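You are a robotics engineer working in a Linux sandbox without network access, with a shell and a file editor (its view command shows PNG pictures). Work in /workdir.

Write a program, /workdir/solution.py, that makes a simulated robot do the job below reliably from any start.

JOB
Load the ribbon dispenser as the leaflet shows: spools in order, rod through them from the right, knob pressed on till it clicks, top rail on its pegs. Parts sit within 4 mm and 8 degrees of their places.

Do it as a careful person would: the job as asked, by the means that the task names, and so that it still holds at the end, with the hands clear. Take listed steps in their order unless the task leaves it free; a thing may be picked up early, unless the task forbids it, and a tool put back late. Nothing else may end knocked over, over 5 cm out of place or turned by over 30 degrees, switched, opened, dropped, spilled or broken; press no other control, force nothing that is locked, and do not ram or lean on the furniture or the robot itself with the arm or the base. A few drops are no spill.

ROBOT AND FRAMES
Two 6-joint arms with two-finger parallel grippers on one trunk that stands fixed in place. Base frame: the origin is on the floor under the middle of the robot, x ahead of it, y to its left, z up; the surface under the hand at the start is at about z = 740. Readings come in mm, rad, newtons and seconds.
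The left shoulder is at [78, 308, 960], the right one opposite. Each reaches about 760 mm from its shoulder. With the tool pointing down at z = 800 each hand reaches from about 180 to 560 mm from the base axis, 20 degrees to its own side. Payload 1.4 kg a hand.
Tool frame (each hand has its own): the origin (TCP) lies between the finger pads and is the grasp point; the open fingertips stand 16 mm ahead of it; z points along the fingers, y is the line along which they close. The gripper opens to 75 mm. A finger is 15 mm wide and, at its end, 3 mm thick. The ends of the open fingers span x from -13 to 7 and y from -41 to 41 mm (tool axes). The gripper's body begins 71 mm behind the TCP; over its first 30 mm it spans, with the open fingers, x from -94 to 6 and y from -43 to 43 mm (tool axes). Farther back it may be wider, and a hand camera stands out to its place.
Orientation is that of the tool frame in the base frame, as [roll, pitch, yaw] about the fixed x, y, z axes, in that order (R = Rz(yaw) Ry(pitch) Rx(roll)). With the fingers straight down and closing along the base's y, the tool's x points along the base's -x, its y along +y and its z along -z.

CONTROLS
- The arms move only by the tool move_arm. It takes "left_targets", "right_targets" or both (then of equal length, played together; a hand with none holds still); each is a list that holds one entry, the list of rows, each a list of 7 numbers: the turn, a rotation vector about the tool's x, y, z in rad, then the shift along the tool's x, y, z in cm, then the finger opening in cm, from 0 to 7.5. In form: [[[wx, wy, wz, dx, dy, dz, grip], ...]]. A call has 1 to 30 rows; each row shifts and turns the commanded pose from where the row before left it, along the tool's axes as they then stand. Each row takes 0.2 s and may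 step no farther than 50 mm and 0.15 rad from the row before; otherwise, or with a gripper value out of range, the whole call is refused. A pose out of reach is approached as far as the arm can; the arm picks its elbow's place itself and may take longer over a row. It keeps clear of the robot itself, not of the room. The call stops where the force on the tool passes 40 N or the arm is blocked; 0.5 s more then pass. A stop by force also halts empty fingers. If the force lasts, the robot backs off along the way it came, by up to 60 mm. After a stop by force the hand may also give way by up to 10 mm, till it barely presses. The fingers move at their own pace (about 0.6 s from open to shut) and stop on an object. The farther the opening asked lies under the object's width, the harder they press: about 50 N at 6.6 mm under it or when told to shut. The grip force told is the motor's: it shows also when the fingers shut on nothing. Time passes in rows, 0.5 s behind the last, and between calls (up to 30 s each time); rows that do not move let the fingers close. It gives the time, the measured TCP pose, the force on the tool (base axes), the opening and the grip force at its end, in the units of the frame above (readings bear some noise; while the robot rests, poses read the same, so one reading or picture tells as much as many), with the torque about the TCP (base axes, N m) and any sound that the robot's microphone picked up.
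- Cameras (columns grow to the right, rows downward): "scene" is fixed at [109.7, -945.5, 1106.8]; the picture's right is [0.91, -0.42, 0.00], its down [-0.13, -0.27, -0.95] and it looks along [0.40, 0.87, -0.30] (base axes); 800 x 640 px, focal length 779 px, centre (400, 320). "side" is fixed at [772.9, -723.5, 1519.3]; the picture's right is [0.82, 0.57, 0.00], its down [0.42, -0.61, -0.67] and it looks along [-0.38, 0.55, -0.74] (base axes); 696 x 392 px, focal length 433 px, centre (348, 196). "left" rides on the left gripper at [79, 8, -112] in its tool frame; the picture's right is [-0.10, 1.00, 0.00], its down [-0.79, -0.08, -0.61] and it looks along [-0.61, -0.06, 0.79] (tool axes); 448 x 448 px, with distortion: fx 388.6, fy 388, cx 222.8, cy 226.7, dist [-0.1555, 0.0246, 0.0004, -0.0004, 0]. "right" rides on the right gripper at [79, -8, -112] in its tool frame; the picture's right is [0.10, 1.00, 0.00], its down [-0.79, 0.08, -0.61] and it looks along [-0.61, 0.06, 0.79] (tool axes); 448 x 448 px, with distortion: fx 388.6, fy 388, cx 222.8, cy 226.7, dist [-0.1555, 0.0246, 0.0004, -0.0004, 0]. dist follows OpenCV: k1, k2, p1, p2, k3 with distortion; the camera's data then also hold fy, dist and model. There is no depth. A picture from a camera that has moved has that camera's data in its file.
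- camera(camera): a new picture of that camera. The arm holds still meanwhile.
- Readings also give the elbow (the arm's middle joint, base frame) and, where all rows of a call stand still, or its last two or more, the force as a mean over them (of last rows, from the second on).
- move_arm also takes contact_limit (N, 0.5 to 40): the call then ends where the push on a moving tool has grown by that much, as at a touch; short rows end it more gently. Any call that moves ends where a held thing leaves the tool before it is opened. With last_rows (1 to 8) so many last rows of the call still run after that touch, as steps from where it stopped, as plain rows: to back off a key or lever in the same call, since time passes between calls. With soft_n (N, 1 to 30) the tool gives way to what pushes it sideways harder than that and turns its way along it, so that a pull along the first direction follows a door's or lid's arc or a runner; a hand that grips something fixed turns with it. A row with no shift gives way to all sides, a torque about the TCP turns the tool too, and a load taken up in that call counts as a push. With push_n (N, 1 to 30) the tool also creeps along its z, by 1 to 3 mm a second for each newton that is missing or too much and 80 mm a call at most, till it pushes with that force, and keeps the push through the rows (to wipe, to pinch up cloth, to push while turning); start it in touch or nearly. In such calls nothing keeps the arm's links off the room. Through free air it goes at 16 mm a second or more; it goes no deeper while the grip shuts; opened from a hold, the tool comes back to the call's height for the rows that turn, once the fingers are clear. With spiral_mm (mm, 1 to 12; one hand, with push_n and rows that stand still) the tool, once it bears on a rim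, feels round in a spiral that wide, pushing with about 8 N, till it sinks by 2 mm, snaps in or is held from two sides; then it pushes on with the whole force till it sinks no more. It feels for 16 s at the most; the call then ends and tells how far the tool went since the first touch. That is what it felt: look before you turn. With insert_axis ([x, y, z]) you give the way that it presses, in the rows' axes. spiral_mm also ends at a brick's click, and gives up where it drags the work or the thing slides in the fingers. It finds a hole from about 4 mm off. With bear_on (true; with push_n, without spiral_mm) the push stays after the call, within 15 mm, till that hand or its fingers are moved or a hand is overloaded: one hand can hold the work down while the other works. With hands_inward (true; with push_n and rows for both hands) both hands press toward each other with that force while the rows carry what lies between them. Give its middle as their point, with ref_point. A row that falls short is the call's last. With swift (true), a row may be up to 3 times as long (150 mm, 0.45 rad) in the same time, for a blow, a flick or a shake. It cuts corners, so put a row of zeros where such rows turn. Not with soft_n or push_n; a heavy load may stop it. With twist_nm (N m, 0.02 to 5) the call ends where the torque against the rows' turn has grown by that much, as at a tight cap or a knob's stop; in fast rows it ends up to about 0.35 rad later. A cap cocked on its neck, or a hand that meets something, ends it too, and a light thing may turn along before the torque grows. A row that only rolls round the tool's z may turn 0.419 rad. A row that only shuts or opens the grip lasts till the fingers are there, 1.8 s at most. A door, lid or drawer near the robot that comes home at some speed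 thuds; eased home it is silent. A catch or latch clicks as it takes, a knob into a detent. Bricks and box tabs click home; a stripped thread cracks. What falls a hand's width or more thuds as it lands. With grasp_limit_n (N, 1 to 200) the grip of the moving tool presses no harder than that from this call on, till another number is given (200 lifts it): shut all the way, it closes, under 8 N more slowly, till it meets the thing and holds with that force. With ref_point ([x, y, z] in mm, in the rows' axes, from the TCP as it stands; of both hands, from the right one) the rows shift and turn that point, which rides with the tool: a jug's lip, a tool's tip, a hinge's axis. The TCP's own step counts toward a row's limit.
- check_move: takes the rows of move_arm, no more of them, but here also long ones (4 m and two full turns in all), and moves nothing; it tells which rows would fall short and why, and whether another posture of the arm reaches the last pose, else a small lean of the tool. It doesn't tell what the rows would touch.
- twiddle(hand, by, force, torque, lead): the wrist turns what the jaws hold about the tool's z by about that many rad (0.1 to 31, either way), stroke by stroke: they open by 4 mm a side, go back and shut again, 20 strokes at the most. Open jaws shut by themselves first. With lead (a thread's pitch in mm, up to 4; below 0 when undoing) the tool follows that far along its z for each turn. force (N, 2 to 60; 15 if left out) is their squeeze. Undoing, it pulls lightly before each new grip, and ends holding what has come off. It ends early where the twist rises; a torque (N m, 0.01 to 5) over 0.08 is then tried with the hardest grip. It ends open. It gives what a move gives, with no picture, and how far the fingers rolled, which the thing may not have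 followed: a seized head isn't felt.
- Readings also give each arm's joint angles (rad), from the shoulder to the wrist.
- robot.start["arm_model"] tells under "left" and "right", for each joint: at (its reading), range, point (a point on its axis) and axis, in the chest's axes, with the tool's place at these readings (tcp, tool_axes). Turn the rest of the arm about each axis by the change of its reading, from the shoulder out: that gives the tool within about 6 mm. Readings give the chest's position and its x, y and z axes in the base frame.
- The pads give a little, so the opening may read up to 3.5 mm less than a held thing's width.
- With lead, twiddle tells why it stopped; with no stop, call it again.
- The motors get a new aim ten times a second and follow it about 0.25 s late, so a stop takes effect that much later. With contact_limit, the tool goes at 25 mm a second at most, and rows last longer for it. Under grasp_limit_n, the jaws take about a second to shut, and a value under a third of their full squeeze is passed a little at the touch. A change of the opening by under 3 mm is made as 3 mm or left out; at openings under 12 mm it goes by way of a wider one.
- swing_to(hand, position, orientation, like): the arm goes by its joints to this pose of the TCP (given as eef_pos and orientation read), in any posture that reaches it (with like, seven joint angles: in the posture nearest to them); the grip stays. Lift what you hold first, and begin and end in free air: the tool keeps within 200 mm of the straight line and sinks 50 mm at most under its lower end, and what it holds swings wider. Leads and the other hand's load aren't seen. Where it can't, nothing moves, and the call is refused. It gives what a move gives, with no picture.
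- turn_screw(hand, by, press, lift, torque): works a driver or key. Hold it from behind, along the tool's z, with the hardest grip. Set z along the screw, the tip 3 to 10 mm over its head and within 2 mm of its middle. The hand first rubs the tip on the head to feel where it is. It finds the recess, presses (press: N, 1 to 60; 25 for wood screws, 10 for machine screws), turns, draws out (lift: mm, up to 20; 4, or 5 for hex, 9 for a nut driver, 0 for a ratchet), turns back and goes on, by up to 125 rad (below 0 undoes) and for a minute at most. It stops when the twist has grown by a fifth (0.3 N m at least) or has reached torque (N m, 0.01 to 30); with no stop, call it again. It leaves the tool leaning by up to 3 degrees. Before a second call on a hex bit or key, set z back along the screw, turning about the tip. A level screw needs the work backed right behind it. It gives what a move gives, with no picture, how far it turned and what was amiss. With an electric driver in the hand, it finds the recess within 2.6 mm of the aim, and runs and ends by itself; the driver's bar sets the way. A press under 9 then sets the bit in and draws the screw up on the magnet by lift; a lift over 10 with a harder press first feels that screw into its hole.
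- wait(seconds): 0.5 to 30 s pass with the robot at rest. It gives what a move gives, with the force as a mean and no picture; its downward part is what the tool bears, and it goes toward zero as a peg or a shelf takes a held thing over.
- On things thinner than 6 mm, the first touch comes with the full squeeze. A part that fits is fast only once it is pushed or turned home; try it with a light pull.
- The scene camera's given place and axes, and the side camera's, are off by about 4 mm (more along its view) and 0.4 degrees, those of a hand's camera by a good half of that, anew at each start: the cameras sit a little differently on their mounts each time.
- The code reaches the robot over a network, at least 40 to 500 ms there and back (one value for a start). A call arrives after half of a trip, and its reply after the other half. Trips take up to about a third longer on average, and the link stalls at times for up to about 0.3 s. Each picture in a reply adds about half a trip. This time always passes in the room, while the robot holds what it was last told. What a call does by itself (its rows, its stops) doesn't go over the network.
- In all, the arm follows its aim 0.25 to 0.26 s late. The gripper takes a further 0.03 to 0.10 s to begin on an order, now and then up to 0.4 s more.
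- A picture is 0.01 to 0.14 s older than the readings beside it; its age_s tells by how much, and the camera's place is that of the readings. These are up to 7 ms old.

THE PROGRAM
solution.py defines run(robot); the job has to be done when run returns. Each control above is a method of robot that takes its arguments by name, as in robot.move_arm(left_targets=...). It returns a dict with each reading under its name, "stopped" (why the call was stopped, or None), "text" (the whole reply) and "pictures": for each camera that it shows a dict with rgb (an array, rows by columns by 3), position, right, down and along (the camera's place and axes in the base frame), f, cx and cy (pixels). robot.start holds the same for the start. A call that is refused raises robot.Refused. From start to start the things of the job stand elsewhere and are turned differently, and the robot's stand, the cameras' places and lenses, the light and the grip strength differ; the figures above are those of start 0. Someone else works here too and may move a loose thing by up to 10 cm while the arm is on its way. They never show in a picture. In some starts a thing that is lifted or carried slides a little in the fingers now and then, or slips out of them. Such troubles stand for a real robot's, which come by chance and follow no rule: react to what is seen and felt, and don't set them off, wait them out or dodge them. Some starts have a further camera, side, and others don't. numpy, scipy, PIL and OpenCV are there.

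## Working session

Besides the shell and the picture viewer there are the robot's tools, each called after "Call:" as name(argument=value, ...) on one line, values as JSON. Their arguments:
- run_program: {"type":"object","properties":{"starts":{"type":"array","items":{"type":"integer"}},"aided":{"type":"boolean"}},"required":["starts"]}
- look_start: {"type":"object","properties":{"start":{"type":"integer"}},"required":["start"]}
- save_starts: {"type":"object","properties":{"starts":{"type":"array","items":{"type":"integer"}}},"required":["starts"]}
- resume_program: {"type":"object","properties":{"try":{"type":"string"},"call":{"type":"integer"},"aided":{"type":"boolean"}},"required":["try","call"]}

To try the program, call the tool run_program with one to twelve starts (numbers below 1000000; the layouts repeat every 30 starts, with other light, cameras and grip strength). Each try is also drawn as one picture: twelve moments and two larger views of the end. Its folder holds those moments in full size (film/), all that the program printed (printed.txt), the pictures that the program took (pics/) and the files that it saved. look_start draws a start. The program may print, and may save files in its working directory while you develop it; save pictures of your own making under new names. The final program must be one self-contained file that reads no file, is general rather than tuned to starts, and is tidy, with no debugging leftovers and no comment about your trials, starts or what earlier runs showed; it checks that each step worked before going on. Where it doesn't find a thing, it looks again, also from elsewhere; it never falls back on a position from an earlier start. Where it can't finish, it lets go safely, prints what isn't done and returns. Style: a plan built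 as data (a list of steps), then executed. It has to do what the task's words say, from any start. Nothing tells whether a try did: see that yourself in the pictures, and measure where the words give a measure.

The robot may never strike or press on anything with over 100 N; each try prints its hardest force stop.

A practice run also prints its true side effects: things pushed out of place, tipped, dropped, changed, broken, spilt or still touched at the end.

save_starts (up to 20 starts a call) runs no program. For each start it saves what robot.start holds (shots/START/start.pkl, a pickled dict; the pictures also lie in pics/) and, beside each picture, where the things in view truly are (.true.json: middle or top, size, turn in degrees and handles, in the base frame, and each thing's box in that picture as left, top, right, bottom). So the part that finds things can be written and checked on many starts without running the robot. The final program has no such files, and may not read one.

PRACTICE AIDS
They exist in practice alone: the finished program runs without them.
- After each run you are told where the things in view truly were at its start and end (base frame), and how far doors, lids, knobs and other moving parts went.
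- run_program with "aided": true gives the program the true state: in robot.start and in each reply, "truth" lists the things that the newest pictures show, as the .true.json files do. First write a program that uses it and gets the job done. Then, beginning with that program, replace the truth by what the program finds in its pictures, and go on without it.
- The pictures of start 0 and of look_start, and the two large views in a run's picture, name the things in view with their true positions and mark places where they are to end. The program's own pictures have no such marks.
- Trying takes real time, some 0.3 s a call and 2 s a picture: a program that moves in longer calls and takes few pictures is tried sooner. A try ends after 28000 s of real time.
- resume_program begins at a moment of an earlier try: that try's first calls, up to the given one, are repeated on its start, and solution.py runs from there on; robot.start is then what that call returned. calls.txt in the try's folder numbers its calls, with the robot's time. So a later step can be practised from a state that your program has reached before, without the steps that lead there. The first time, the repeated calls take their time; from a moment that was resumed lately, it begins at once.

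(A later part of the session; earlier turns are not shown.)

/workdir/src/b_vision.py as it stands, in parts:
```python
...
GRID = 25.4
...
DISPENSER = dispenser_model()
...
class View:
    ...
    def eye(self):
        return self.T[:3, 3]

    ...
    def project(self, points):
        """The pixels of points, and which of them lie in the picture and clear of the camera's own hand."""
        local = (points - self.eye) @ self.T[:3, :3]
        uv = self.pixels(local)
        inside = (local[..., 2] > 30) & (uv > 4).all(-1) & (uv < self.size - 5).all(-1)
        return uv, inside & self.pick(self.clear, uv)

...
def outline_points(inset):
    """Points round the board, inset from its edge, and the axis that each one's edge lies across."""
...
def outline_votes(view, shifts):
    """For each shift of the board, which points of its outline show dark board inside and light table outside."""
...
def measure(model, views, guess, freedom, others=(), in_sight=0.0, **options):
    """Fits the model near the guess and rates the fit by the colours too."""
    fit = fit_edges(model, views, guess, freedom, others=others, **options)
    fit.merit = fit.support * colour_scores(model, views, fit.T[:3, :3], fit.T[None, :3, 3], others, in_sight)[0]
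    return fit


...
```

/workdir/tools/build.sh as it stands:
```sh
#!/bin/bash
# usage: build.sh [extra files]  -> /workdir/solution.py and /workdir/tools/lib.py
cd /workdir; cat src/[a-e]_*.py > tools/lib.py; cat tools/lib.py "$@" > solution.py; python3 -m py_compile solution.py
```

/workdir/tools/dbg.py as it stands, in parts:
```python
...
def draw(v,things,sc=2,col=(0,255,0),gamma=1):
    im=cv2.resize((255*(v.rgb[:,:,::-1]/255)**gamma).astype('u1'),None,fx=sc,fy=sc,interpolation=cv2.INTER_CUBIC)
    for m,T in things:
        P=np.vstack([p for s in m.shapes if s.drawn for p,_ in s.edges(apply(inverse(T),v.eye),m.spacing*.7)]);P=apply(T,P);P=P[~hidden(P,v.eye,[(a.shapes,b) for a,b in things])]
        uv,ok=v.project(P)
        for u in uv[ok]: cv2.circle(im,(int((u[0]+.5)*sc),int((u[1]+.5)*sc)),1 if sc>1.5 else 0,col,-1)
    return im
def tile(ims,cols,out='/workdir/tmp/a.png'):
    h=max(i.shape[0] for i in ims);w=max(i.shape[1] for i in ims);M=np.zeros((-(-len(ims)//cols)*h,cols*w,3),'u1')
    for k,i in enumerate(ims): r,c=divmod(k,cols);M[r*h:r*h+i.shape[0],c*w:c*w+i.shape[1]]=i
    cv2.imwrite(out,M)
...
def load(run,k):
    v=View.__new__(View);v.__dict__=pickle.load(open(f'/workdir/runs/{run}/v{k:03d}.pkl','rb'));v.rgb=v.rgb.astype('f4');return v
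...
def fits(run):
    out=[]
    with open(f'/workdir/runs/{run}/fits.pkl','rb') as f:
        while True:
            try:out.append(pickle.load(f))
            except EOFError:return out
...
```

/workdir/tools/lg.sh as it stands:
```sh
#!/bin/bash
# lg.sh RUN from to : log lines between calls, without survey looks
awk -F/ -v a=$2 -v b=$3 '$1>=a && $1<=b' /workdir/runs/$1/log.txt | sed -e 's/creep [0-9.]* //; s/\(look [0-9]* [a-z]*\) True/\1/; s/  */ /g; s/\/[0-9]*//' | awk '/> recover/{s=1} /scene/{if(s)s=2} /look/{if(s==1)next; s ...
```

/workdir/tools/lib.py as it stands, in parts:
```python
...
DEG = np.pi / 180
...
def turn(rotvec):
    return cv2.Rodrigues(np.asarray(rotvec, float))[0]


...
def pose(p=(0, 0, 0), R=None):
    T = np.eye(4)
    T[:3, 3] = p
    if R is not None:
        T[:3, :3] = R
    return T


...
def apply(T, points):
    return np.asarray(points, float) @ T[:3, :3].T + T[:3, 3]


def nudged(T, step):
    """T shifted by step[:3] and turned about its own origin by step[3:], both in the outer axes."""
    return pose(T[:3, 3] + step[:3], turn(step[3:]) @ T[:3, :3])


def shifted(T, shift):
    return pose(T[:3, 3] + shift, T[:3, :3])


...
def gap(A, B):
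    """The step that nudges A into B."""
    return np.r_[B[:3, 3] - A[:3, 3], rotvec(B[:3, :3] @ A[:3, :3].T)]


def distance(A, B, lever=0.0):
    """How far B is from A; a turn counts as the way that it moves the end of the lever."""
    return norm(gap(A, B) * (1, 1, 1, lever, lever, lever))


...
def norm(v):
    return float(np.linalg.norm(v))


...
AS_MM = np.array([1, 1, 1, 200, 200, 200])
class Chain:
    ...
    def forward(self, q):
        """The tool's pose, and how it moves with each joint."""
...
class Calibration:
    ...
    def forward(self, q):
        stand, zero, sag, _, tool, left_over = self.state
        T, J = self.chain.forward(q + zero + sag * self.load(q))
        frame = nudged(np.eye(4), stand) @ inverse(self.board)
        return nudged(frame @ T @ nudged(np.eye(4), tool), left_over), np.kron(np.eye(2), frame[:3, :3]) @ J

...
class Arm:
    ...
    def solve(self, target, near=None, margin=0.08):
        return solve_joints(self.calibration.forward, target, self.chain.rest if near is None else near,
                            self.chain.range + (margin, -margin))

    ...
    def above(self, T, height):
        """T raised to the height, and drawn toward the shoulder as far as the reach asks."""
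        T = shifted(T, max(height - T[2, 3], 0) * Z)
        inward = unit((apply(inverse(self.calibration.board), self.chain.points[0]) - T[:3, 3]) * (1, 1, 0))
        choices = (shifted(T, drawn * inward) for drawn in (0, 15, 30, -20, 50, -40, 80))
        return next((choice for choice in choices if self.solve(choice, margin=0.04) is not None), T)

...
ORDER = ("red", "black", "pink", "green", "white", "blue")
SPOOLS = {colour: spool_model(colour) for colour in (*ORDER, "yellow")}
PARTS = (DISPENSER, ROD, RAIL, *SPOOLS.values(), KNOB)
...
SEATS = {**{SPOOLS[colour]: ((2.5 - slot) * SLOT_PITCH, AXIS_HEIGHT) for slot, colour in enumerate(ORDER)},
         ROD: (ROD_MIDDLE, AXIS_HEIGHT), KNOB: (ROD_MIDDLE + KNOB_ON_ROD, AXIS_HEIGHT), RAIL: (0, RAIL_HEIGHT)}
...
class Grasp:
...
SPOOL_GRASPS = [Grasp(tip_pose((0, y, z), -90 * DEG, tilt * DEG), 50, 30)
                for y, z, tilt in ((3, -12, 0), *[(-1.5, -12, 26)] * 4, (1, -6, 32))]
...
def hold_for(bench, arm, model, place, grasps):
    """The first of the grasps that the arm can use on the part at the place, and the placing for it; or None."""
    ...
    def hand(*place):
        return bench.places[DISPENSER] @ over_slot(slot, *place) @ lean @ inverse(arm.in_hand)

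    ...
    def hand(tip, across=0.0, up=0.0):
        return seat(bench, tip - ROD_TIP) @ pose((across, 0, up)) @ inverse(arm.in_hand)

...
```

```bash
cd /workdir/tools; ./lg.sh 026_start40 250 260; ./lg.sh 026_start41 255 262 | head -8;  ./lg.sh 026_start36 395 408
```

```text
250 press 6 [ 1.28 93.77 41.5 ] [ 1.3 109.27 43.05] [-0.4 6. 0.2] [-0.8 -5.6 -0.1]
251 TEXT heard: snap
251 press 12 [ 3.51 91.27 43.41] [ 2.3 111.58 45.37] [ 0.8 9.6 -0.5] [ 0.2 -10.6 -0.3]
252 press 0 [ 2.14 94.86 41.4 ] [ 1.45 108.27 41.44] [-0.1 -0.5 0.8] [ 1.2 0.6 -1.6]
254 STEP 11 centre the rod real 917
256 look 56 left [-0.2 -0.6 0.2 -0.1 -0. -0.1] at [-23. 100. 97.] grip 36.80
258 look 57 right [-0.1 -0.1 -0.1 0. 0.1 -0. ] at [ -25. -138. 49.] grip 20.70
259 scene 58
259 fit dispenser [ 1.8 3.3 -0.1 0. 0.1 -0.1] sup 0.77 merit 0.50 n 551
259 fit dispenser [ 1.8 3.3 -0.1 0. 0.1 -0.1] sup 0.77 merit 0.50 n 551
259 fit rod [ 0. -0.2 0. 0.1 -0. 0.2] sup 0.40 merit 0.13 n 87
259 fit rod [ 0. -0.3 8.3 3.6 -0. 0.2] sup 0.44 merit 0.25 n 87
259 fit rod [ 0. 2.3 -2.3 -3.5 0. 0.4] sup 0.45 merit 0.20 n 84
259 fit rod [-0.2 -1.1 1.2 -5.2 0. 0.2] sup 0.51 merit 0.22 n 88
259 fit rod [-0.2 1. 2.8 1.2 -0. 0.2] sup 0.47 merit 0.20 n 142
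259 fit rod [-0. -0.2 1. -0.4 0. 0.1] sup 0.47 merit 0.25 n 86
259 fit rod [ 0.5 -1.7 -0. -1.2 0.2 -0.7] sup 0.34 merit 0.10 n 264
259 fit rod [ 0. 0.3 0.3 -0.8 0.1 0.1] sup 0.33 merit 0.10 n 98
259 fit rod [ 0.1 -0.6 -4.8 -4.2 0. -0. ] sup 0.35 merit 0.11 n 304
259 fit rod [-0. -0.4 -0.2 1.8 -0.1 -0.1] sup 0.36 merit 0.06 n 95
259 SAY centre the rod: the rod doesn't show in the hand
259 > recover centre the rod
259 > free_hands
256 STEP 11 centre the rod real 890
258 look 57 left [ 0.4 0.3 0.2 -0. -0. -0. ] at [-24. 100. 98.] grip 36.80
260 look 58 right [ 0.4 -0.6 0.4 -0. 0. -0. ] at [ -24. -137. 48.] grip 20.80
261 scene 59
261 fit dispenser [ 1.6 2.1 -0.1 0.1 0.1 -0.5] sup 0.78 merit 0.53 n 552
261 fit dispenser [ 1.6 2.1 -0.1 0.1 0.1 -0.5] sup 0.78 merit 0.53 n 552
261 fit rod [ 0. -0.4 0.2 0. 0. 0.3] sup 0.38 merit 0.11 n 90
261 fit rod [ 0. -0.5 0.7 -0.8 0. 0.3] sup 0.37 merit 0.12 n 90
398 look 91 left [ 0.1 -0.1 0.1 -0. -0. 0. ] at [-46. 92. 138.] grip 74.90
398 fit dispenser [-0. -0. -0. -0.2 -0. -0. ] sup 0.81 merit 0.57 n 273
398 fit dispenser [-0. -0. -0. -0.2 -0. -0. ] sup 0.81 merit 0.57 n 273
398 rod 68 (0, 0) [-1.26 67.86 40.47]
401 look 92 left [ 0.2 -0.1 0.1 -0.1 -0.1 -0. ] at [-46. 92. 138.] grip 74.90
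401 fit dispenser [-0.4 0.3 -0. -0.2 -0. -0.3] sup 0.79 merit 0.56 n 275
401 fit dispenser [-0.4 0.3 -0. -0.2 -0. -0.3] sup 0.79 merit 0.56 n 275
401 rod 92 (0, 0) [-1.42 81.27 32.59]
404 look 93 right [ 0.8 0.3 0.2 -0. -0.2 0. ] at [ -28. -160. 48.] grip 20.80
406 look 94 left [ 0.1 -0.1 -0. 0. 0. 0. ] at [-46. 92. 138.] grip 74.90
407 scene 95
407 fit rod [ 0.1 2.8 0.5 -0.6 0. 0.3] sup 0.39 merit 0.11 n 106
407 fit rod [ 0.2 6. 0.7 -3.6 0.1 1.5] sup 0.37 merit 0.12 n 112
407 fit rod [ 0.1 -1.5 -1.1 2.3 -0. 0.8] sup 0.38 merit 0.12 n 109
407 fit rod [ 0.1 -1. -0.2 -0.3 0. 0.6] sup 0.34 merit 0.10 n 112
407 fit rod [ 0.5 6.2 9.5 1.9 0.1 -0.7] sup 0.37 merit 0.12 n 234
407 fit rod [ 0.2 5.5 0.6 -4. 0.3 1.4] sup 0.33 merit 0.11 n 111
407 fit rod [ 0.2 5.5 0.3 -1.6 -0.3 0.9] sup 0.40 merit 0.10 n 250
407 fit rod [ 0.2 3.7 -0.3 -4. 0.6 1.3] sup 0.33 merit 0.07 n 106
407 fit rod [ 0.3 2.4 5.5 2.1 -0. 0.1] sup 0.31 merit 0.07 n 260
407 fit rod [ 0.2 1.5 0.5 -1.5 1.4 1.8] sup 0.42 merit 0.16 n 111
407 SAY push the rod through: the rod doesn't show in the hand
407 > recover push the rod through
407 > free_hands
```

```bash
cd /workdir/tools; ./build.sh > /dev/null; python3 - <<'E'
from dbg import *
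M={m.name:m for m in PARTS};ims=[]
for run,ks in (('026_start40',(56,57)),('026_start36',(92,93))):
  F=fits(run)
  for k in ks:
    v=load(run,k);th={}
    for n,vs,T,s,_ in F:
        if 'spool' in n and max(vs)<k and s>.6:th[n]=T
        if k in vs and n in('rod','dispenser'):th.setdefault(n,T)
    im=draw(v,[(M[n],T) for n,T in th.items()],2,gamma=.6);im=np.ascontiguousarray(im[::-1,::-1][200:860,118:778]);cv2.putText(im,str(k),(4,18),0,.6,(0,255,255),2);ims.append(im)
tile(ims,2)
E
```

```text
(no output)
```

View /workdir/tmp/a.png

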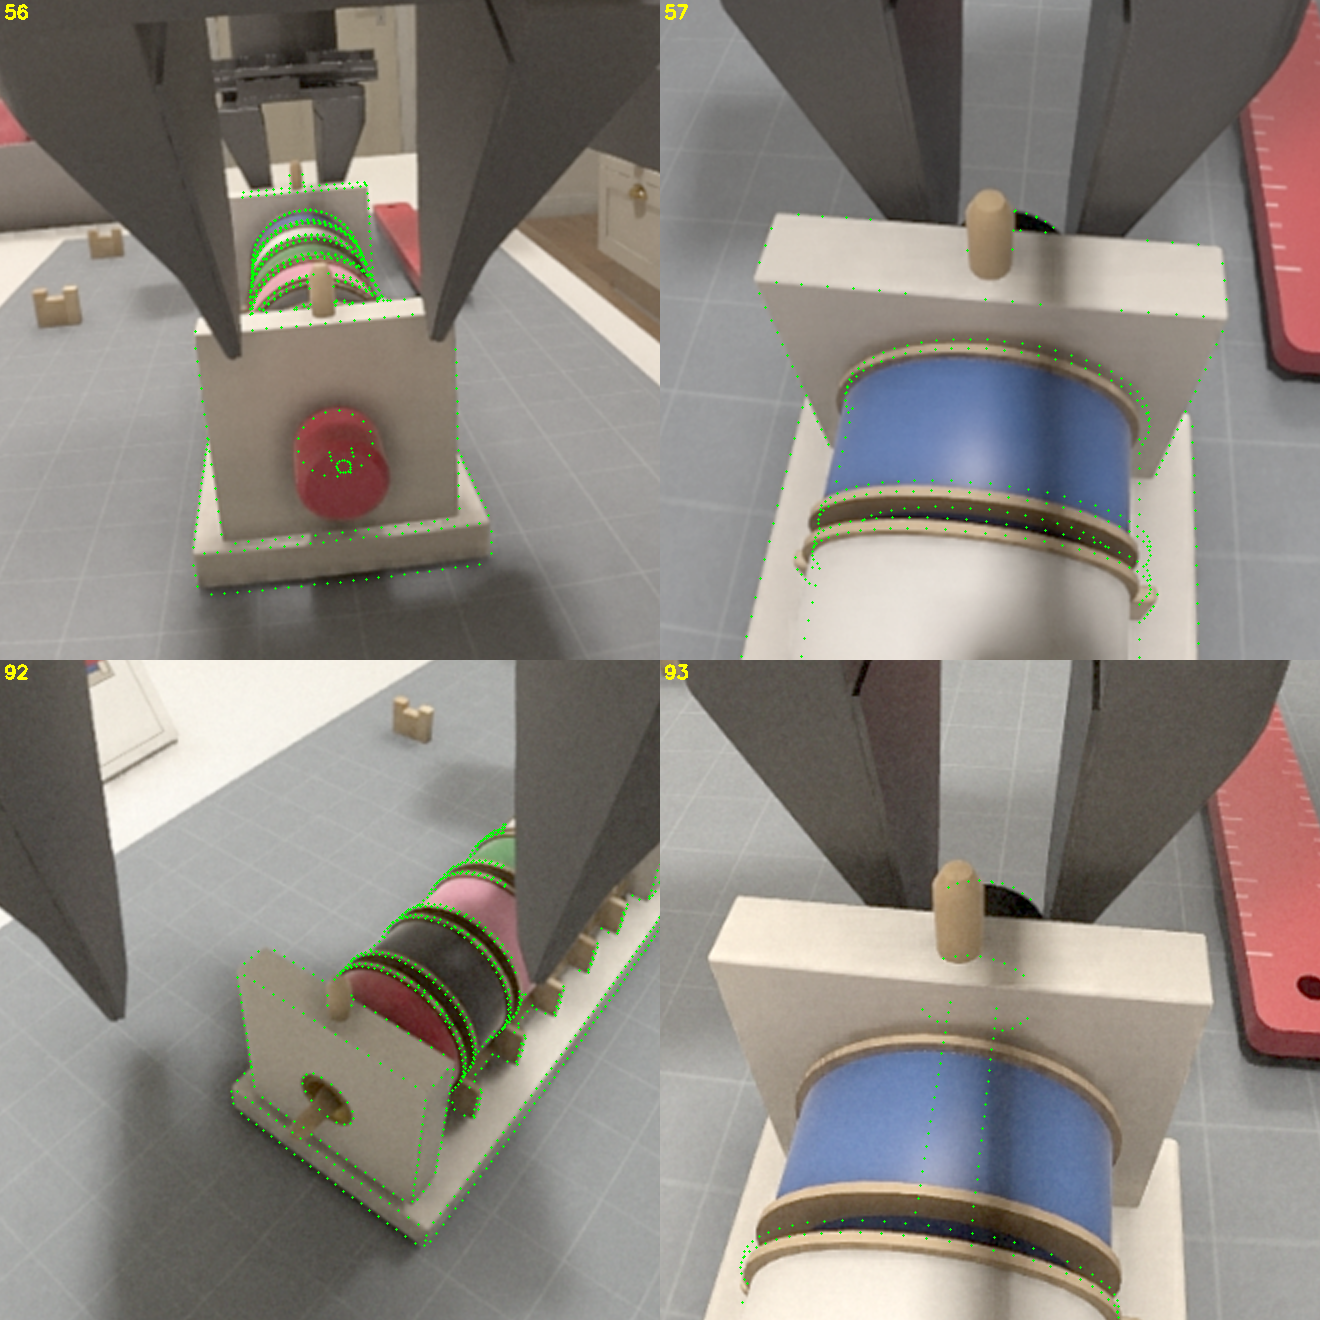

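```bash
cd /workdir/tools; ./lg.sh 026_start36 362 402 | uniq; awk '$1>=380 && $1<=403 && $2=="right"' ../runs/026_start36/moves.txt | sed 's/  */ /g'; grep -A12 "^40[8-9]/\|^41[0-9]/" ../runs/026_start36/log.txt | head -5
```

```text
363 look 80 right [-0. -0.1 0.1 -0.1 0. -0. ] at [ 110. -366. 28.] grip 49.70
363 fit rod [-0.3 0.4 0. -0. -0. 0.3] sup 0.72 merit 0.62 n 81
368 look 81 left [-0.3 0.1 -0.2 -0. -0. -0.1] at [-88. -95. 162.] grip 74.90
368 fit dispenser [-0.7 0.3 -0. -0. 0. 0.2] sup 0.79 merit 0.61 n 150
372 look 82 right [ 0. -0.2 -0.2 -0. -0.1 -0. ] at [ -28. -349. 48.] grip 20.80
374 look 83 left [ 0.1 -0.2 0.5 -0.1 0. -0. ] at [-88. -95. 162.] grip 74.90
375 scene 84
375 fit rod [ 0.3 2.1 2.7 -0.8 -0. -0.6] sup 0.43 merit 0.20 n 415
375 fit rod [ 1.1 -2.3 9.2 4.9 0.1 -1. ] sup 0.46 merit 0.33 n 405
375 fit rod [ 0.2 -2.2 9.4 2.7 0. -0.3] sup 0.40 merit 0.20 n 414
375 fit rod [ 0.4 3.2 3.2 -0.1 0. 0.3] sup 0.34 merit 0.12 n 437
375 fit rod [ 0.2 -3.6 -2.4 -1.5 0.1 -0.4] sup 0.59 merit 0.46 n 405
375 fit rod [ 0. -1.6 -1.3 -2. 0. 0.2] sup 0.37 merit 0.14 n 435
375 fit rod [-0.7 -2.2 -3.1 0.6 -0.1 0.2] sup 0.35 merit 0.13 n 394
375 fit rod [ 0.7 2.6 8.7 3.9 -0.1 -0.3] sup 0.37 merit 0.14 n 431
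375 fit rod [-0.9 1.6 -3.9 -0.2 -0. 0.1] sup 0.32 merit 0.12 n 384
375 fit rod [ 0.1 -2.3 -0.9 -1.6 0.4 0.5] sup 0.26 merit 0.10 n 437
375 fit dispenser [ 0.3 0. 0. 0. 0. -0. ] sup 0.80 merit 0.53 n 136
378 look 85 right [ 0. 0.1 0.1 -0. -0.1 0. ] at [ -27. -346. 50.] grip 20.80
380 look 86 left [-0. -0.4 0.2 -0.1 -0.1 0. ] at [-88. -95. 163.] grip 74.90
381 scene 87
381 fit rod [-0.1 0.5 3.6 0.7 -0. -0.1] sup 0.60 merit 0.43 n 406
381 fit rod [ 0.1 3.6 5.7 0.1 -0. -0.3] sup 0.59 merit 0.43 n 408
381 fit rod [ 0. -6.1 -0. -0.1 0. 0.2] sup 0.47 merit 0.20 n 427
381 fit rod [0.3 8. 2.6 0.2 0. 0.9] sup 0.44 merit 0.17 n 422
381 fit rod [-0.4 -0.7 -7.2 -6.7 0. 0.3] sup 0.55 merit 0.37 n 411
381 fit rod [ 0.4 2.8 3.8 -0.2 -0. -0.2] sup 0.40 merit 0.15 n 430
381 fit rod [-0.5 -1. -0.4 -0.8 0. -0. ] sup 0.29 merit 0.10 n 396
381 fit rod [ 0.7 7.4 8.6 2.3 -0.1 -0.3] sup 0.36 merit 0.12 n 429
381 fit rod [-0.7 1.5 -0.5 -0.9 0. -0. ] sup 0.34 merit 0.09 n 387
381 fit rod [ 0.2 3.8 2.6 -0.9 0.4 0.5] sup 0.19 merit 0.07 n 427
381 fit dispenser [-0.3 -0. -0. -0. 0. 0.1] sup 0.79 merit 0.59 n 149
386 look 88 left [ 0.1 -0.1 0.2 -0.1 -0. -0. ] at [-47. 92. 137.] grip 74.90
386 fit dispenser [ 0.8 -0.7 -0. -0.2 -0.1 -0.1] sup 0.85 merit 0.55 n 271
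386 rod -70 (0, 0) [ -0.23 -69.74 40.38]
390 look 89 left [ 0.2 -0.2 0.4 -0. -0. 0. ] at [-47. 92. 138.] grip 74.90
390 fit dispenser [-0.1 -0. -0. -0.2 -0.1 -0. ] sup 0.85 merit 0.59 n 273
390 rod -20 (0, 0) [ 0.07 -19.83 40.77]
394 look 90 left [ 0.1 -0.1 0.1 0. 0. 0. ] at [-46. 92. 138.] grip 74.90
394 fit dispenser [ 0.1 0. -0. -0.2 -0. 0.1] sup 0.84 merit 0.53 n 273
394 rod 30 (0, 0) [-1.71 30.25 39.96]
398 look 91 left [ 0.1 -0.1 0.1 -0. -0. 0. ] at [-46. 92. 138.] grip 74.90
398 fit dispenser [-0. -0. -0. -0.2 -0. -0. ] sup 0.81 merit 0.57 n 273
398 rod 68 (0, 0) [-1.26 67.86 40.47]
401 look 92 left [ 0.2 -0.1 0.1 -0.1 -0.1 -0. ] at [-46. 92. 138.] grip 74.90
401 fit dispenser [-0.4 0.3 -0. -0.2 -0. -0.3] sup 0.79 merit 0.56 n 275
401 rod 92 (0, 0) [-1.42 81.27 32.59]
382 right 21 [-0.1 0. -0.2 0. 0. -0.2] F [ 0. -0.5 -1.4]
384 right 27 [-0.3 -0.8 0.1 -0.1 0.1 -0.3] F [-0.3 -1.1 0. ]
388 right 35 [ 0.1 -0.2 -0. 0.1 0. -0.1] F [-0.7 0.3 0. ]
392 right 35 [-1. -0. 0. -0.2 0. 0.1] F [-1.4 0.2 -0.4]
396 right 31 [-0.2 -0.5 -0.3 0.1 -0. 0.2] F [-0.5 0.2 -0.2]
399 right 25 [ -2.3 -10.3 -0.2 -2.1 0.4 -0.4] F [-0.1 -2.4 1.9]
402 right 25 [-1. 0.3 -0.2 -0.1 0.2 0.3] F [-1.1 -1.2 -0.2]
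414/1129  > put_down right
422/1156  look 96 left True [ 0.  -0.2  0.   0.   0.  -0.2] creep 0.0 at [-71. 386. 157.] grip 74.90
424/1158  look 97 right True [ 0.1 -0.2 -0.  -0.  -0.1 -0.1] creep 0.5 at [ -71. -385.  153.] grip 74.60
427/1166  look 98 left True [-0.   0.5  0.1 -0.   0.1  0.1] creep 0.1 at [  3. 301. 156.] grip 74.90
429/1168  look 99 right True [ 0.1  0.3  0.1 -0.1  0.   0. ] creep 0.2 at [   4. -300.  155.] grip 74.60
```

```bash
cd /workdir/tools; ./lg.sh 026_start36 20 200 | grep -v look | uniq | cut -c1-110 | head -90
```

```text
22 scene 8
22 FIND dispenser [-51.9 12.9 -0.1] yaw 31.93 pitch 0.02 sup 0.66 merit 0.36
22 fit dispenser [ 0. 0. -0.1 0.1 -0. -0. ] sup 0.67 merit 0.36 n 2635
22 FIND rod [ 110.1 -264.9 19.8] yaw -0.06 pitch -0.06 sup 0.77 merit 0.58
22 fit rod [ 0. 0. -0.2 -0.1 0. 0. ] sup 0.77 merit 0.58 n 514
22 FIND rail [-100. -265.2 11.3] yaw -0.01 pitch 0.09 sup 0.64 merit 0.57
22 fit rail [ 0.1 -0.1 -0. 0. 0.1 -0. ] sup 0.63 merit 0.56 n 822
22 FIND red spool [ 95.2 279.1 27.7] yaw 0.11 pitch 0.04 sup 0.78 merit 0.53
22 fit red spool [-0. -0. 0.1 0. 0. -0. ] sup 0.78 merit 0.53 n 583
22 FIND black spool [ 5.1 223.1 27.6] yaw -0.06 pitch -0.05 sup 0.82 merit 0.35
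22 fit black spool [-0. -0. 0. -0.1 0. 0. ] sup 0.82 merit 0.35 n 821
22 FIND pink spool [ 95.2 167.3 27.6] yaw 178.98 pitch 0.01 sup 0.67 merit 0.44
22 fit pink spool [-0.1 -0.2 0.1 0. 0. 0.8] sup 0.65 merit 0.42 n 659
22 FIND green spool [ 95.1 336.2 27.5] yaw 1.98 pitch 2.28 sup 0.71 merit 0.44
22 fit green spool [ 0.1 -1. 0. -0. -0. -1.7] sup 0.65 merit 0.40 n 363
22 FIND white spool [ 5.1 279.1 27.7] yaw -0.05 pitch 0.07 sup 0.88 merit 0.67
22 fit white spool [-0. -0. 0.1 0.1 -0. -0. ] sup 0.88 merit 0.67 n 577
22 FIND blue spool [ 95.1 223. 27.6] yaw -0.08 pitch -0.03 sup 0.85 merit 0.54
22 fit blue spool [-0. 0. -0. -0. 0. 0.] sup 0.85 merit 0.54 n 606
22 FIND yellow spool [ 5.1 335.2 27.7] yaw 0.03 pitch -0.02 sup 0.83 merit 0.71
22 fit yellow spool [ 0. -0. 0.1 -0. -0. -0. ] sup 0.83 merit 0.71 n 511
22 FIND knob [-94.9 200. 17. ] yaw 0.70 pitch -0.01 sup 0.76 merit 0.55
22 fit knob [-0. 0. -0. -0. 0. -0.9] sup 0.75 merit 0.54 n 323
22 STEP 2 turn the dispenser to face the robot real 442
26 fit dispenser [-0.8 2.6 -0.1 0. 0. -1. ] sup 0.28 merit 0.08 n 582
26 FIND dispenser [-52. -12.5 -0.1] yaw 31.91 pitch -0.03 sup 0.88 merit 0.71
26 FIND dispenser [0. 0. 0.] yaw -0.00 pitch 0.00 sup 0.00 merit 0.00
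26 fit dispenser [ 0. 0. -0.1 -0.1 0. -0. ] sup 0.88 merit 0.71 n 593
29 fit dispenser [-0. 0.1 -0.1 -0. -0. -0. ] sup 0.87 merit 0.71 n 580
29 > carry_plan
32 fit dispenser [ 0.1 0. -0.1 -0. 0. 0. ] sup 0.88 merit 0.68 n 587
32 > grip right dispenser
36 fit dispenser [-0.1 -0.1 -0.1 -0.1 0.1 -0. ] sup 0.81 merit 0.66 n 386
47 fit dispenser [-0.6 -0.1 0. -0. 0. -0.3] sup 0.21 merit 0.05 n 582
47 FIND dispenser [-26.2 -43.1 -0.2] yaw 153.19 pitch -0.10 sup 0.90 merit 0.69
47 FIND dispenser [0. 0. 0.] yaw -0.00 pitch 0.00 sup 0.00 merit 0.00
47 fit dispenser [ 0. -0. -0.2 0.1 -0. 0. ] sup 0.90 merit 0.69 n 569
50 fit dispenser [-0.2 -0.1 -0.2 0. 0.1 -0.1] sup 0.91 merit 0.73 n 581
50 > carry_plan
53 fit dispenser [ 0. 0.1 -0. 0.1 0.1 0.1] sup 0.87 merit 0.68 n 586
53 > grip right dispenser
57 fit dispenser [-0. -0.1 -0.1 0.1 0.1 -0. ] sup 0.85 merit 0.66 n 388
66 fit dispenser [ 0.5 -0.3 0.1 0. 0. 0.4] sup 0.24 merit 0.09 n 580
66 FIND dispenser [-27.8 -47.4 -0.1] yaw -0.06 pitch -0.06 sup 0.90 merit 0.72
66 FIND dispenser [0. 0. 0.] yaw -0.00 pitch 0.00 sup 0.00 merit 0.00
66 fit dispenser [-0. -0. -0.1 -0.1 0.1 -0. ] sup 0.90 merit 0.72 n 560
69 fit dispenser [ 0. 0.1 -0.1 -0.1 0.1 -0.1] sup 0.90 merit 0.71 n 582
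69 > carry_plan
72 fit dispenser [-0. 0.1 -0.1 0.1 0.1 0.1] sup 0.88 merit 0.68 n 587
72 > grip right dispenser
76 fit dispenser [-0.1 -0. -0.1 0. 0.1 -0.1] sup 0.86 merit 0.69 n 387
85 fit dispenser [ 2.8 -0.4 -0.1 -0.1 0.1 -0.1] sup 0.89 merit 0.70 n 575
85 > carry_plan
88 fit dispenser [-0. 0.1 -0.1 0.1 0.1 0.1] sup 0.89 merit 0.68 n 591
88 > grip right dispenser
92 fit dispenser [-0.1 -0.1 -0.1 -0. 0.1 -0.1] sup 0.88 merit 0.70 n 389
101 fit dispenser [-0.9 0.7 -0.1 -0. 0.1 0. ] sup 0.87 merit 0.68 n 585
101 > carry_plan
104 fit dispenser [ 0. 0.1 -0.1 0.1 0.1 0.1] sup 0.90 merit 0.65 n 591
104 > grip right dispenser
108 fit dispenser [-0. -0.1 -0.1 0. 0.1 -0. ] sup 0.87 merit 0.71 n 391
114 SAY turn the dispenser to face the robot: the dispenser doesn't get to face the robot
114 > recover turn the dispenser to face the robot
114 > free_hands
142 scene 35
142 fit dispenser [-0.3 0. 0.2 -0.1 -0. 0.1] sup 0.67 merit 0.43 n 2518
142 fit rail [-0. 0.1 -0. -0. 0.1 0. ] sup 0.69 merit 0.62 n 823
142 fit pink spool [ 0. -0.1 0.1 -0. 0. 0.2] sup 0.70 merit 0.43 n 661
142 fit green spool [-0.1 -0. -0. -0. -0. 0.1] sup 0.64 merit 0.41 n 367
146 fit dispenser [-0.1 0.4 -0.1 -0.1 0.1 -0.1] sup 0.88 merit 0.70 n 584
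146 > carry_plan
149 fit dispenser [ 0. 0.1 -0.1 0.1 0.1 0.2] sup 0.90 merit 0.68 n 591
149 > grip right dispenser
153 fit dispenser [-0. -0.1 -0.1 0. 0.1 -0. ] sup 0.86 merit 0.71 n 389
162 fit dispenser [-0. -0.4 -0.1 -0.1 0.1 -0.5] sup 0.88 merit 0.69 n 584
162 > carry_plan
165 fit dispenser [ 0. 0.1 -0.1 0.1 0.1 0.2] sup 0.89 merit 0.68 n 587
165 > grip right dispenser
169 fit dispenser [-0.1 -0.1 -0.1 0. 0.1 -0. ] sup 0.85 merit 0.70 n 390
178 fit dispenser [ 0.2 1.1 -0.1 -0.1 0.1 -0. ] sup 0.89 merit 0.70 n 583
179 STEP 3 load the red spool real 668
182 fit red spool [-0.1 -0. 0. -0. -0. 0.1] sup 0.92 merit 0.82 n 193
182 > grip left red spool
188 fit red spool [-0.1 -0. 0. -0. -0. 0. ] sup 0.86 merit 0.77 n 190
192 fit red spool [-0. -0.2 -1. 0. 0. -0.2] sup 0.88 merit 0.71 n 140
192 fit dispenser [ 1. -1.2 -0. 0. -0. 1.2] sup 0.29 merit 0.14 n 260
192 FIND dispenser [-26.4 33.3 -0.1] yaw -0.09 pitch -0.01 sup 0.62 merit 0.34
192 FIND dispenser [0. 0. 0.] yaw -0.00 pitch 0.00 sup 0.00 merit 0.00
192 fit dispenser [ 0. -0. -0.1 -0. -0. -0. ] sup 0.62 merit 0.40 n 219
192 SAY load the red spool: the dispenser has moved by 79 mm
```

```bash
cd /workdir/tools; for r in ../runs/02[3-6]_start*; do echo "$(basename $r) $(grep -m2 ' look ' $r/log.txt | sed 's/.* look [0-9]* //; s/creep.*//; s/  */ /g' | tr '\n' ' ')"; done; ./lg.sh 026_start36 0 21;  python3 - <<'E'
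from dbg import *
ims=[]
for k in (1,3,5,7):
    v=load('026_start36',k);im=np.ascontiguousarray(v.rgb[:,:,::-1].astype('u1'))
    uv,ok=v.project(outline_points(0)[0])
    for u in uv[ok]:cv2.circle(im,(int(u[0]),int(u[1])),1,(0,255,0),-1)
    ims.append(im[::-1,::-1])
tile(ims,4)
E
```

```text
023_start0 left True [-5.9 -0. -2.9 3.2 3.7 -0.3]  right True [-3.9 -0.9 -2.4 1.6 1.6 2.1]  
023_start31 left True [-2.6 -5.9 -1. -0.9 0.2 0.8]  right True [ 0.1 -10.3 -0.7 -0.2 -3.5 -1. ]  
024_start0 left True [-0.6 -0.1 0.1 -0.1 0. -0. ]  left True [-0.3 -0.3 0.8 -0. -0.1 -0. ]  
025_start32 left True [10.7 4.5 -2. 1.1 1.9 -2.1]  right True [ 7.7 1. -0.4 -1.5 -0.8 0.8]  
025_start33 left True [ 4.2 1.2 -1.8 0. 2.3 -0.7]  right True [ 3.7 -1.7 1.7 2.2 -2.8 -2.9]  
025_start34 left True [ 4.7 1.3 2.1 -3.5 -5.6 -0.4]  right True [ 5.4 5.2 -1.2 -0.6 -0.2 1.2]  
025_start35 left True [ 9.3 1.4 -1.2 1.1 -0.1 -2.4]  right True [ 7.8 1.8 -1.7 -0.2 0. 3.3]  
026_start36 left True [ 8.7 14.1 -3.4 0.2 2.8 -2.9]  right True [ 5.4 0.9 -4. 1.9 3.9 0.5]  
026_start37 left True [ 3. -5. -0. -1.9 -2. 0.5]  right True [ 3.6 6.7 -2.1 -1.3 5.7 1.2]  
026_start38 left True [10.4 7.8 1.6 1.1 -0.9 -1.8]  right True [ 6.6 7.1 -0.2 1.1 0. -1.7]  
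026_start39 left True [10.5 -0.4 -1.9 3. 0.6 -1.5]  right True [ 5.1 -3.1 -0. -0.4 -0.3 -2.4]  
026_start40 left True [ 4. -1. -2.8 -1.1 2.2 -0.8]  right True [ 3.4 5.3 -2.3 0. 2.1 0.9]  
026_start41 left True [-5.9 1.2 1.6 1.6 -3.6 2.8]  right True [-0.6 0.6 -3. 0. 3.5 0.8]  
026_start42 left True [ 4.8 4.9 2.2 0.1 -2.4 0.2]  right True [ 5.9 6.8 -0.8 -0.4 1.5 1.8]  
026_start43 left True [ 9.7 -3.1 1.5 0.1 -3.1 -0.2]  right True [ 4.3 -6. 1.9 -0.9 -3.5 0.4]  
0 STEP 0 find the board real 0
1 STEP 1 find the parts real 26
4 look 0 left [ 8.7 14.1 -3.4 0.2 2.8 -2.9] at [-62. 400. 152.] grip 74.90
6 look 1 right [ 5.4 0.9 -4. 1.9 3.9 0.5] at [ -65. -385. 150.] grip 74.90
9 look 2 left [0.6 2.8 0.1 0.9 0.5 0.1] at [ 4. 303. 154.] grip 74.90
11 look 3 right [ 0.2 -4.4 -0.4 -0.8 0.9 -0.1] at [ 4. -305. 154.] grip 74.90
14 look 4 left [ 0.1 -0. 0.4 0.2 0.1 -0.2] at [ 49. 256. 154.] grip 74.90
16 look 5 right [ 0.4 -1.8 -0. 0. 0.3 0.1] at [ 51. -258. 154.] grip 74.90
19 look 6 left [ 1.2 1.1 -0.1 0.2 -0.1 0.1] at [ 0. 113. 154.] grip 74.90
21 look 7 right [-0.6 -1.6 -0.6 0. 0.3 0.1] at [ -1. -113. 154.] grip 74.90
```

View /workdir/tmp/a.png

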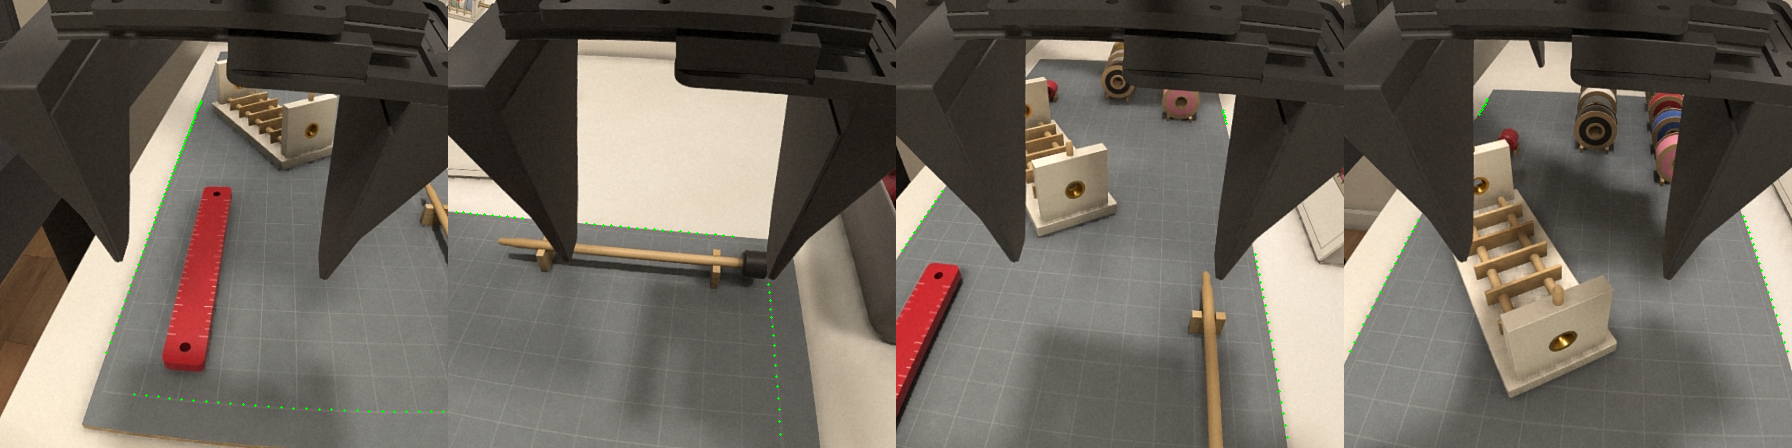

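```bash
cd /workdir/tools; python3 - <<'E'
from dbg import *
v=load('026_start36',8);im=np.ascontiguousarray(v.rgb[:,:,::-1].astype('u1'));im=cv2.resize(im,None,fx=2,fy=2,interpolation=cv2.INTER_CUBIC)
uv,ok=v.project(outline_points(0)[0])
for u in uv[ok]:cv2.circle(im,(int(2*u[0]+1),int(2*u[1]+1)),1,(0,255,0),-1)
cv2.imwrite('../tmp/a.png',im[500:1200,300:1500])
cells=GRID*np.mgrid[-1:2,-2:3,0:1].reshape(3,-1).T
for r in sorted(glob.glob('../runs/02[56]_start*')):
    r=r.split('/')[-1];v=load(r,8);vt=outline_votes(v,cells).sum(1).reshape(3,5);print(r,'scene',vt[1],'left',sum(outline_votes(load(r,k),cells).sum(1) for k in(0,2,4,6)).reshape(3,5)[1],'right',sum(outline_votes(load(r,k),cells).sum(1) for k in(1,3,5,7)).reshape(3,5)[1])
E
```

```text
025_start32 scene [ 92  96 145  99  90] left [118 124 159 134 135] right [117 117 156 107  98]
025_start33 scene [163 169 219 170 171] left [123 124 170 137 135] right [147 146 186 138 128]
025_start34 scene [ 78  83 121  81  80] left [129 131 175 142 144] right [120 120 155 113 103]
025_start35 scene [ 84  90 132  89  83] left [108 119 161 127 125] right [119 119 154 113  99]
026_start36 scene [163 171 215 166 164] left [126 135 174 146 143] right [153 170 144 138 132]
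026_start37 scene [135 138 176 131 130] left [153 164 230 168 160] right [142 143 169 129 117]
026_start38 scene [170 180 231 180 174] left [123 124 169 137 132] right [153 154 193 142 135]
026_start39 scene [154 159 201 166 167] left [118 127 188 134 131] right [115 118 156 107 100]
026_start40 scene [156 162 216 170 166] left [123 132 167 144 137] right [157 156 192 143 136]
026_start41 scene [157 163 216 171 164] left [ 98 103 146 117 111] right [140 142 175 126 119]
026_start42 scene [146 154 194 150 145] left [142 144 204 153 152] right [147 146 182 136 126]
026_start43 scene [162 165 202 160 157] left [129 137 210 139 138] right [121 123 164 112 104]
```

View /workdir/tmp/a.png

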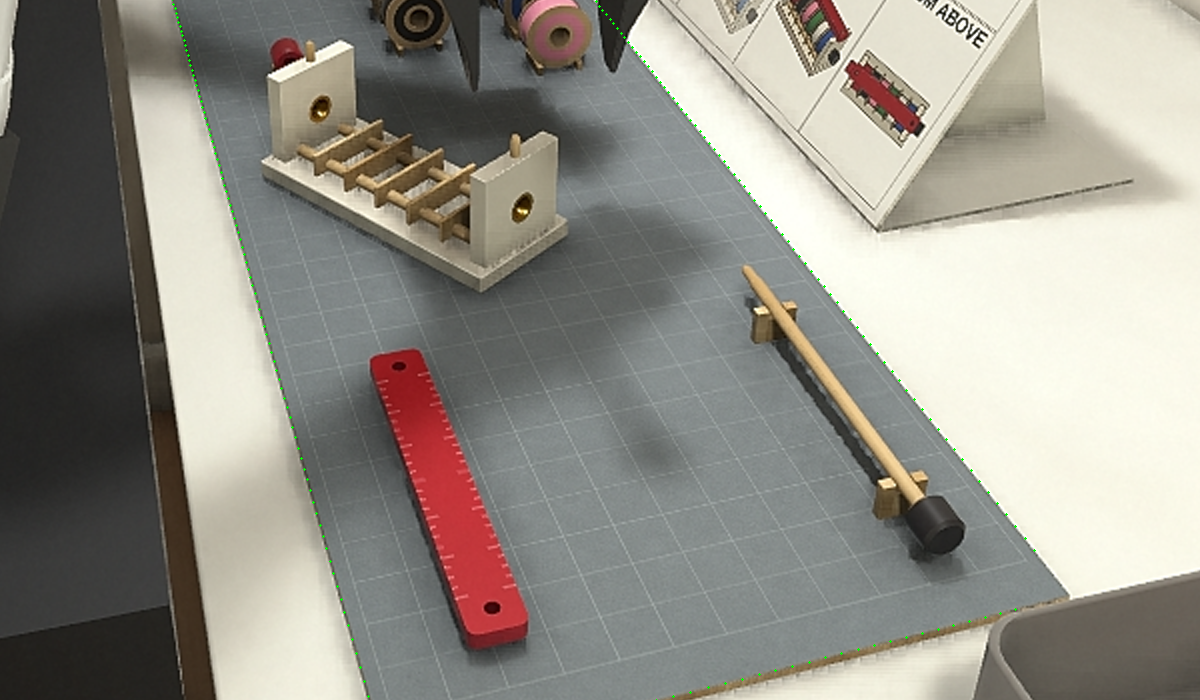

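```bash
cd /workdir/tools; cat >> dbg.py <<'E'
import lib,io
def bench_at(run,k):
    class Up(pickle.Unpickler):
        def persistent_load(s,i):return None if i=='robot' else getattr(lib,i[2:]) if i[0]=='c' else {m.name:m for m in PARTS}[i[2:]]
    return Up(open(f'/workdir/runs/{run}/c{k}.pkl','rb')).load()
E
python3 - <<'E'
from dbg import *
b=bench_at('026_start43',3);a=b.left;m=SPOOLS['red']
g,p=hold_for(b,a,m,b.places[m],[SPOOL_GRASPS[0]]);hand=p@g.T
print(hand.round(2));hov=a.above(hand@pose(-40*Z),hand[2,3]+65);print(hov[:3,3])
for s in np.linspace(0,1,9):
    q=a.solve(nudged(hov,s*gap(hov,hand)),margin=0);print(None if q is None else (q/DEG).round(1))
print(a.chain.range.T/DEG)
E
```

```text
[[  0.    -1.    -0.    95.18]
 [ -1.    -0.     0.   276.48]
 [ -0.     0.    -1.    31.64]
 [  0.     0.     0.     1.  ]]
[ 81.4  282.42  96.64]
[ 17.8  62.   42.   79.1  88.5 108.3]
[ 17.8  62.9  42.2  78.1  88.5 108.4]
[ 17.9  63.8  42.3  77.1  88.5 108.4]
[ 17.9  64.8  42.2  76.2  88.5 108.4]
[ 17.9  65.8  42.   75.3  88.5 108.4]
[ 17.9  67.   41.7  74.6  88.5 108.5]
[ 17.9  68.1  41.2  73.9  88.5 108.5]
[ 18.   69.4  40.6  73.2  88.5 108.5]
[ 18.   70.7  39.8  72.7  88.5 108.5]
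[[-148.  -88.    2.  -88.    2. -118.]
 [ 173.  118.  175.   88.  178.  118.]]
```

```bash
cd /workdir/tools; python3 - <<'E'
from dbg import *
b=bench_at('026_start43',3);a=b.left;m=SPOOLS['red']
g,p=hold_for(b,a,m,b.places[m],[SPOOL_GRASPS[0]]);hand=p@g.T
q=a.solve(hand)
for q3 in range(20,66,4):
    q[2]=q3*DEG;T,J=a.chain.forward(q);J=J*AS_MM[:,None];s=np.linalg.svd(J)[1]
    Tm=np.eye(4);pts=[]
    for point,axis,angle in zip(a.chain.points,a.chain.axes,q-a.chain.rest):
        pts.append(apply(Tm,point));R=turn(axis*angle);Tm=Tm@pose(point-R@point,R)
    print(q3,round(s[-1],1),round(norm(pts[3]-pts[1]),1))
print(a.chain.points,a.chain.axes)
E
```

```text
20 7.2 515.5
24 11.7 514.2
28 16.1 512.2
32 20.4 509.7
36 24.7 506.5
40 28.8 502.7
44 33.0 498.4
48 37.0 493.4
52 41.0 487.8
56 45.0 481.6
60 48.9 474.8
64 52.7 467.4
[[  60.1  300.2  919.2]
 [  78.6  307.8  960.1]
 [ 104.   318.3 1222.7]
 [ 337.   414.5 1215.4]
 [ 373.9  429.7 1141.6]
 [ 337.4  415.  1106.1]] [[ 0.    0.   -1.  ]
 [-0.38  0.92  0.  ]
 [-0.38  0.92  0.  ]
 [-0.38  0.92  0.  ]
 [ 0.92  0.38  0.  ]
 [-0.   -0.01  1.  ]]
```

```bash
cd /workdir/tools; for s in 37 38 39 40 41 42; do awk '/STEP 13/{f=1} f&&/  fit /{print} /SAY check/{exit}' ../runs/026_start$s/log.txt | sed 's/  */ /g' | cut -d' ' -f3- | tail -n +3 | sed 's/ spool//; s/merit //; s/sup //' | tr '\n' ';' | sed 's/\[[^]]*\] //g'; echo; done; ./lg.sh 026_start39 160 176 | uniq
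```

```text
red 0.75 0.36 n 91;black 0.88 0.51 n 118;pink 0.76 0.30 n 150;green 0.85 0.42 n 146;white 0.79 0.30 n 117;blue 0.80 0.29 n 56;rod 0.63 0.25 n 146;
red 0.59 0.17 n 70;
red 0.82 0.30 n 76;black 0.79 0.40 n 110;pink 0.77 0.37 n 126;green 0.77 0.43 n 132;white 0.57 0.30 n 76;blue 0.62 0.32 n 26;rod 0.61 0.26 n 146;knob 0.74 0.62 n 98;rail 0.80 0.71 n 548;
red 0.81 0.42 n 83;black 0.80 0.41 n 114;pink 0.57 0.18 n 133;
red 0.89 0.45 n 83;black 0.77 0.45 n 115;pink 0.65 0.27 n 139;green 0.71 0.38 n 136;white 0.50 0.18 n 109;
red 0.84 0.43 n 77;black 0.82 0.32 n 103;pink 0.65 0.30 n 128;green 0.50 0.22 n 129;
162 look 33 left [ 0.3 -0.3 0.3 -0.2 0. 0.1] at [-24. 33. 111.] grip 49.20
162 fit white spool [ 0.1 -0.1 -0.3 -0. -0. -0. ] sup 0.87 merit 0.22 n 146
162 fit dispenser [ 0. 0. -0.1 0.1 0. 0. ] sup 0.87 merit 0.57 n 105
169 entry [-0.27 -2.59 5.74] [ 2. -3.5 0.2]
174 look 34 left [-1.4 0.7 -1.5 0.2 0.2 -0.1] at [-26. 36. 86.] grip 65.20
174 fit dispenser [ 0. -0.3 -0.1 0.1 0.1 -0. ] sup 0.83 merit 0.56 n 135
174 fit white spool [-0.1 1.5 -0.1 0. -0. 0.3] sup 0.67 merit 0.23 n 94
174 SAY load the white spool: the white spool doesn't sit in its place
174 > recover load the white spool
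174 > free_hands
```

```bash
cd /workdir/tools; cat > ../tmp/t4.py <<'E'
import sys;sys.path.insert(0,'/workdir/tools')
from dbg import *
M={m.name:m for m in PARTS};res={}
for run in sys.argv[1:]:
    F=fits(run);pl={}
    for n,vs,T,s,me in F:
        if n=='dispenser' and s>.6:D=T
        if 'spool' in n and len(vs)==1 and abs(T[2,3]-40.6)<1:
            m=M[n];v=load(run,vs[0]);slot=ORDER.index(m.colour)
            oth=[(DISPENSER.shapes,D)]+[(m.shapes,D@pose((0,*SEATS[SPOOLS[c]]))) for c in ORDER[:slot]]
            for key,fr,dz,dy in (('tight',[1,3,.3,.005,.005,.05],0,0),('pitch',[1,2,.5,.03,.005,.04],0,0),('false-10',[1,2,.5,.03,.005,.04],-10,0),('false-14',[1,2,.5,.03,.005,.04],-14,-3)):
                g=D@pose(np.add((0,*SEATS[m]),(0,dy,dz)))
                f=measure(m,[v],g,fr,[(s_,shifted(T_,dz*Z)) for s_,T_ in oth],axes=D[:3,:3]);res.setdefault(key,[]).append((f.support,f.merit,distance(g,f.T),slot))
for k,r in res.items():
    r=np.array(r);print(k,len(r),'sup',np.percentile(r[:,0],[0,10,50,90,100]),'merit',np.percentile(r[:,1],[0,10,50,90,100]),'dist',np.percentile(r[:,2],[0,10,50,90,100]))
r=np.array(res['false-10']+res['false-14']);print(r[(r[:,0]>.5)])
E
python3 ../tmp/t4.py 026_start{37,38,39,40,41,42} 2>&1 | grep -v Warn
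```

```text
tight 37 sup [0.   0.7  0.84 0.92 0.94] merit [0.   0.33 0.58 0.76 0.82] dist [0.   0.16 0.93 1.79 2.02]
pitch 37 sup [0.   0.71 0.82 0.91 0.94] merit [0.   0.34 0.55 0.77 0.82] dist [0.   0.17 0.75 1.42 1.66]
false-10 37 sup [0.   0.33 0.4  0.6  0.66] merit [0.   0.02 0.06 0.15 0.17] dist [0.   1.52 2.38 4.45 5.63]
false-14 37 sup [0.   0.24 0.31 0.44 0.49] merit [0.   0.02 0.02 0.12 0.14] dist [0.   2.17 3.26 4.23 5.09]
[[0.62 0.16 4.68 0.  ]
 [0.55 0.14 2.72 5.  ]
 [0.61 0.16 4.43 0.  ]
 [0.57 0.14 5.63 0.  ]
 [0.59 0.15 4.48 0.  ]
 [0.66 0.17 3.82 0.  ]
 [0.63 0.17 4.77 0.  ]]
```

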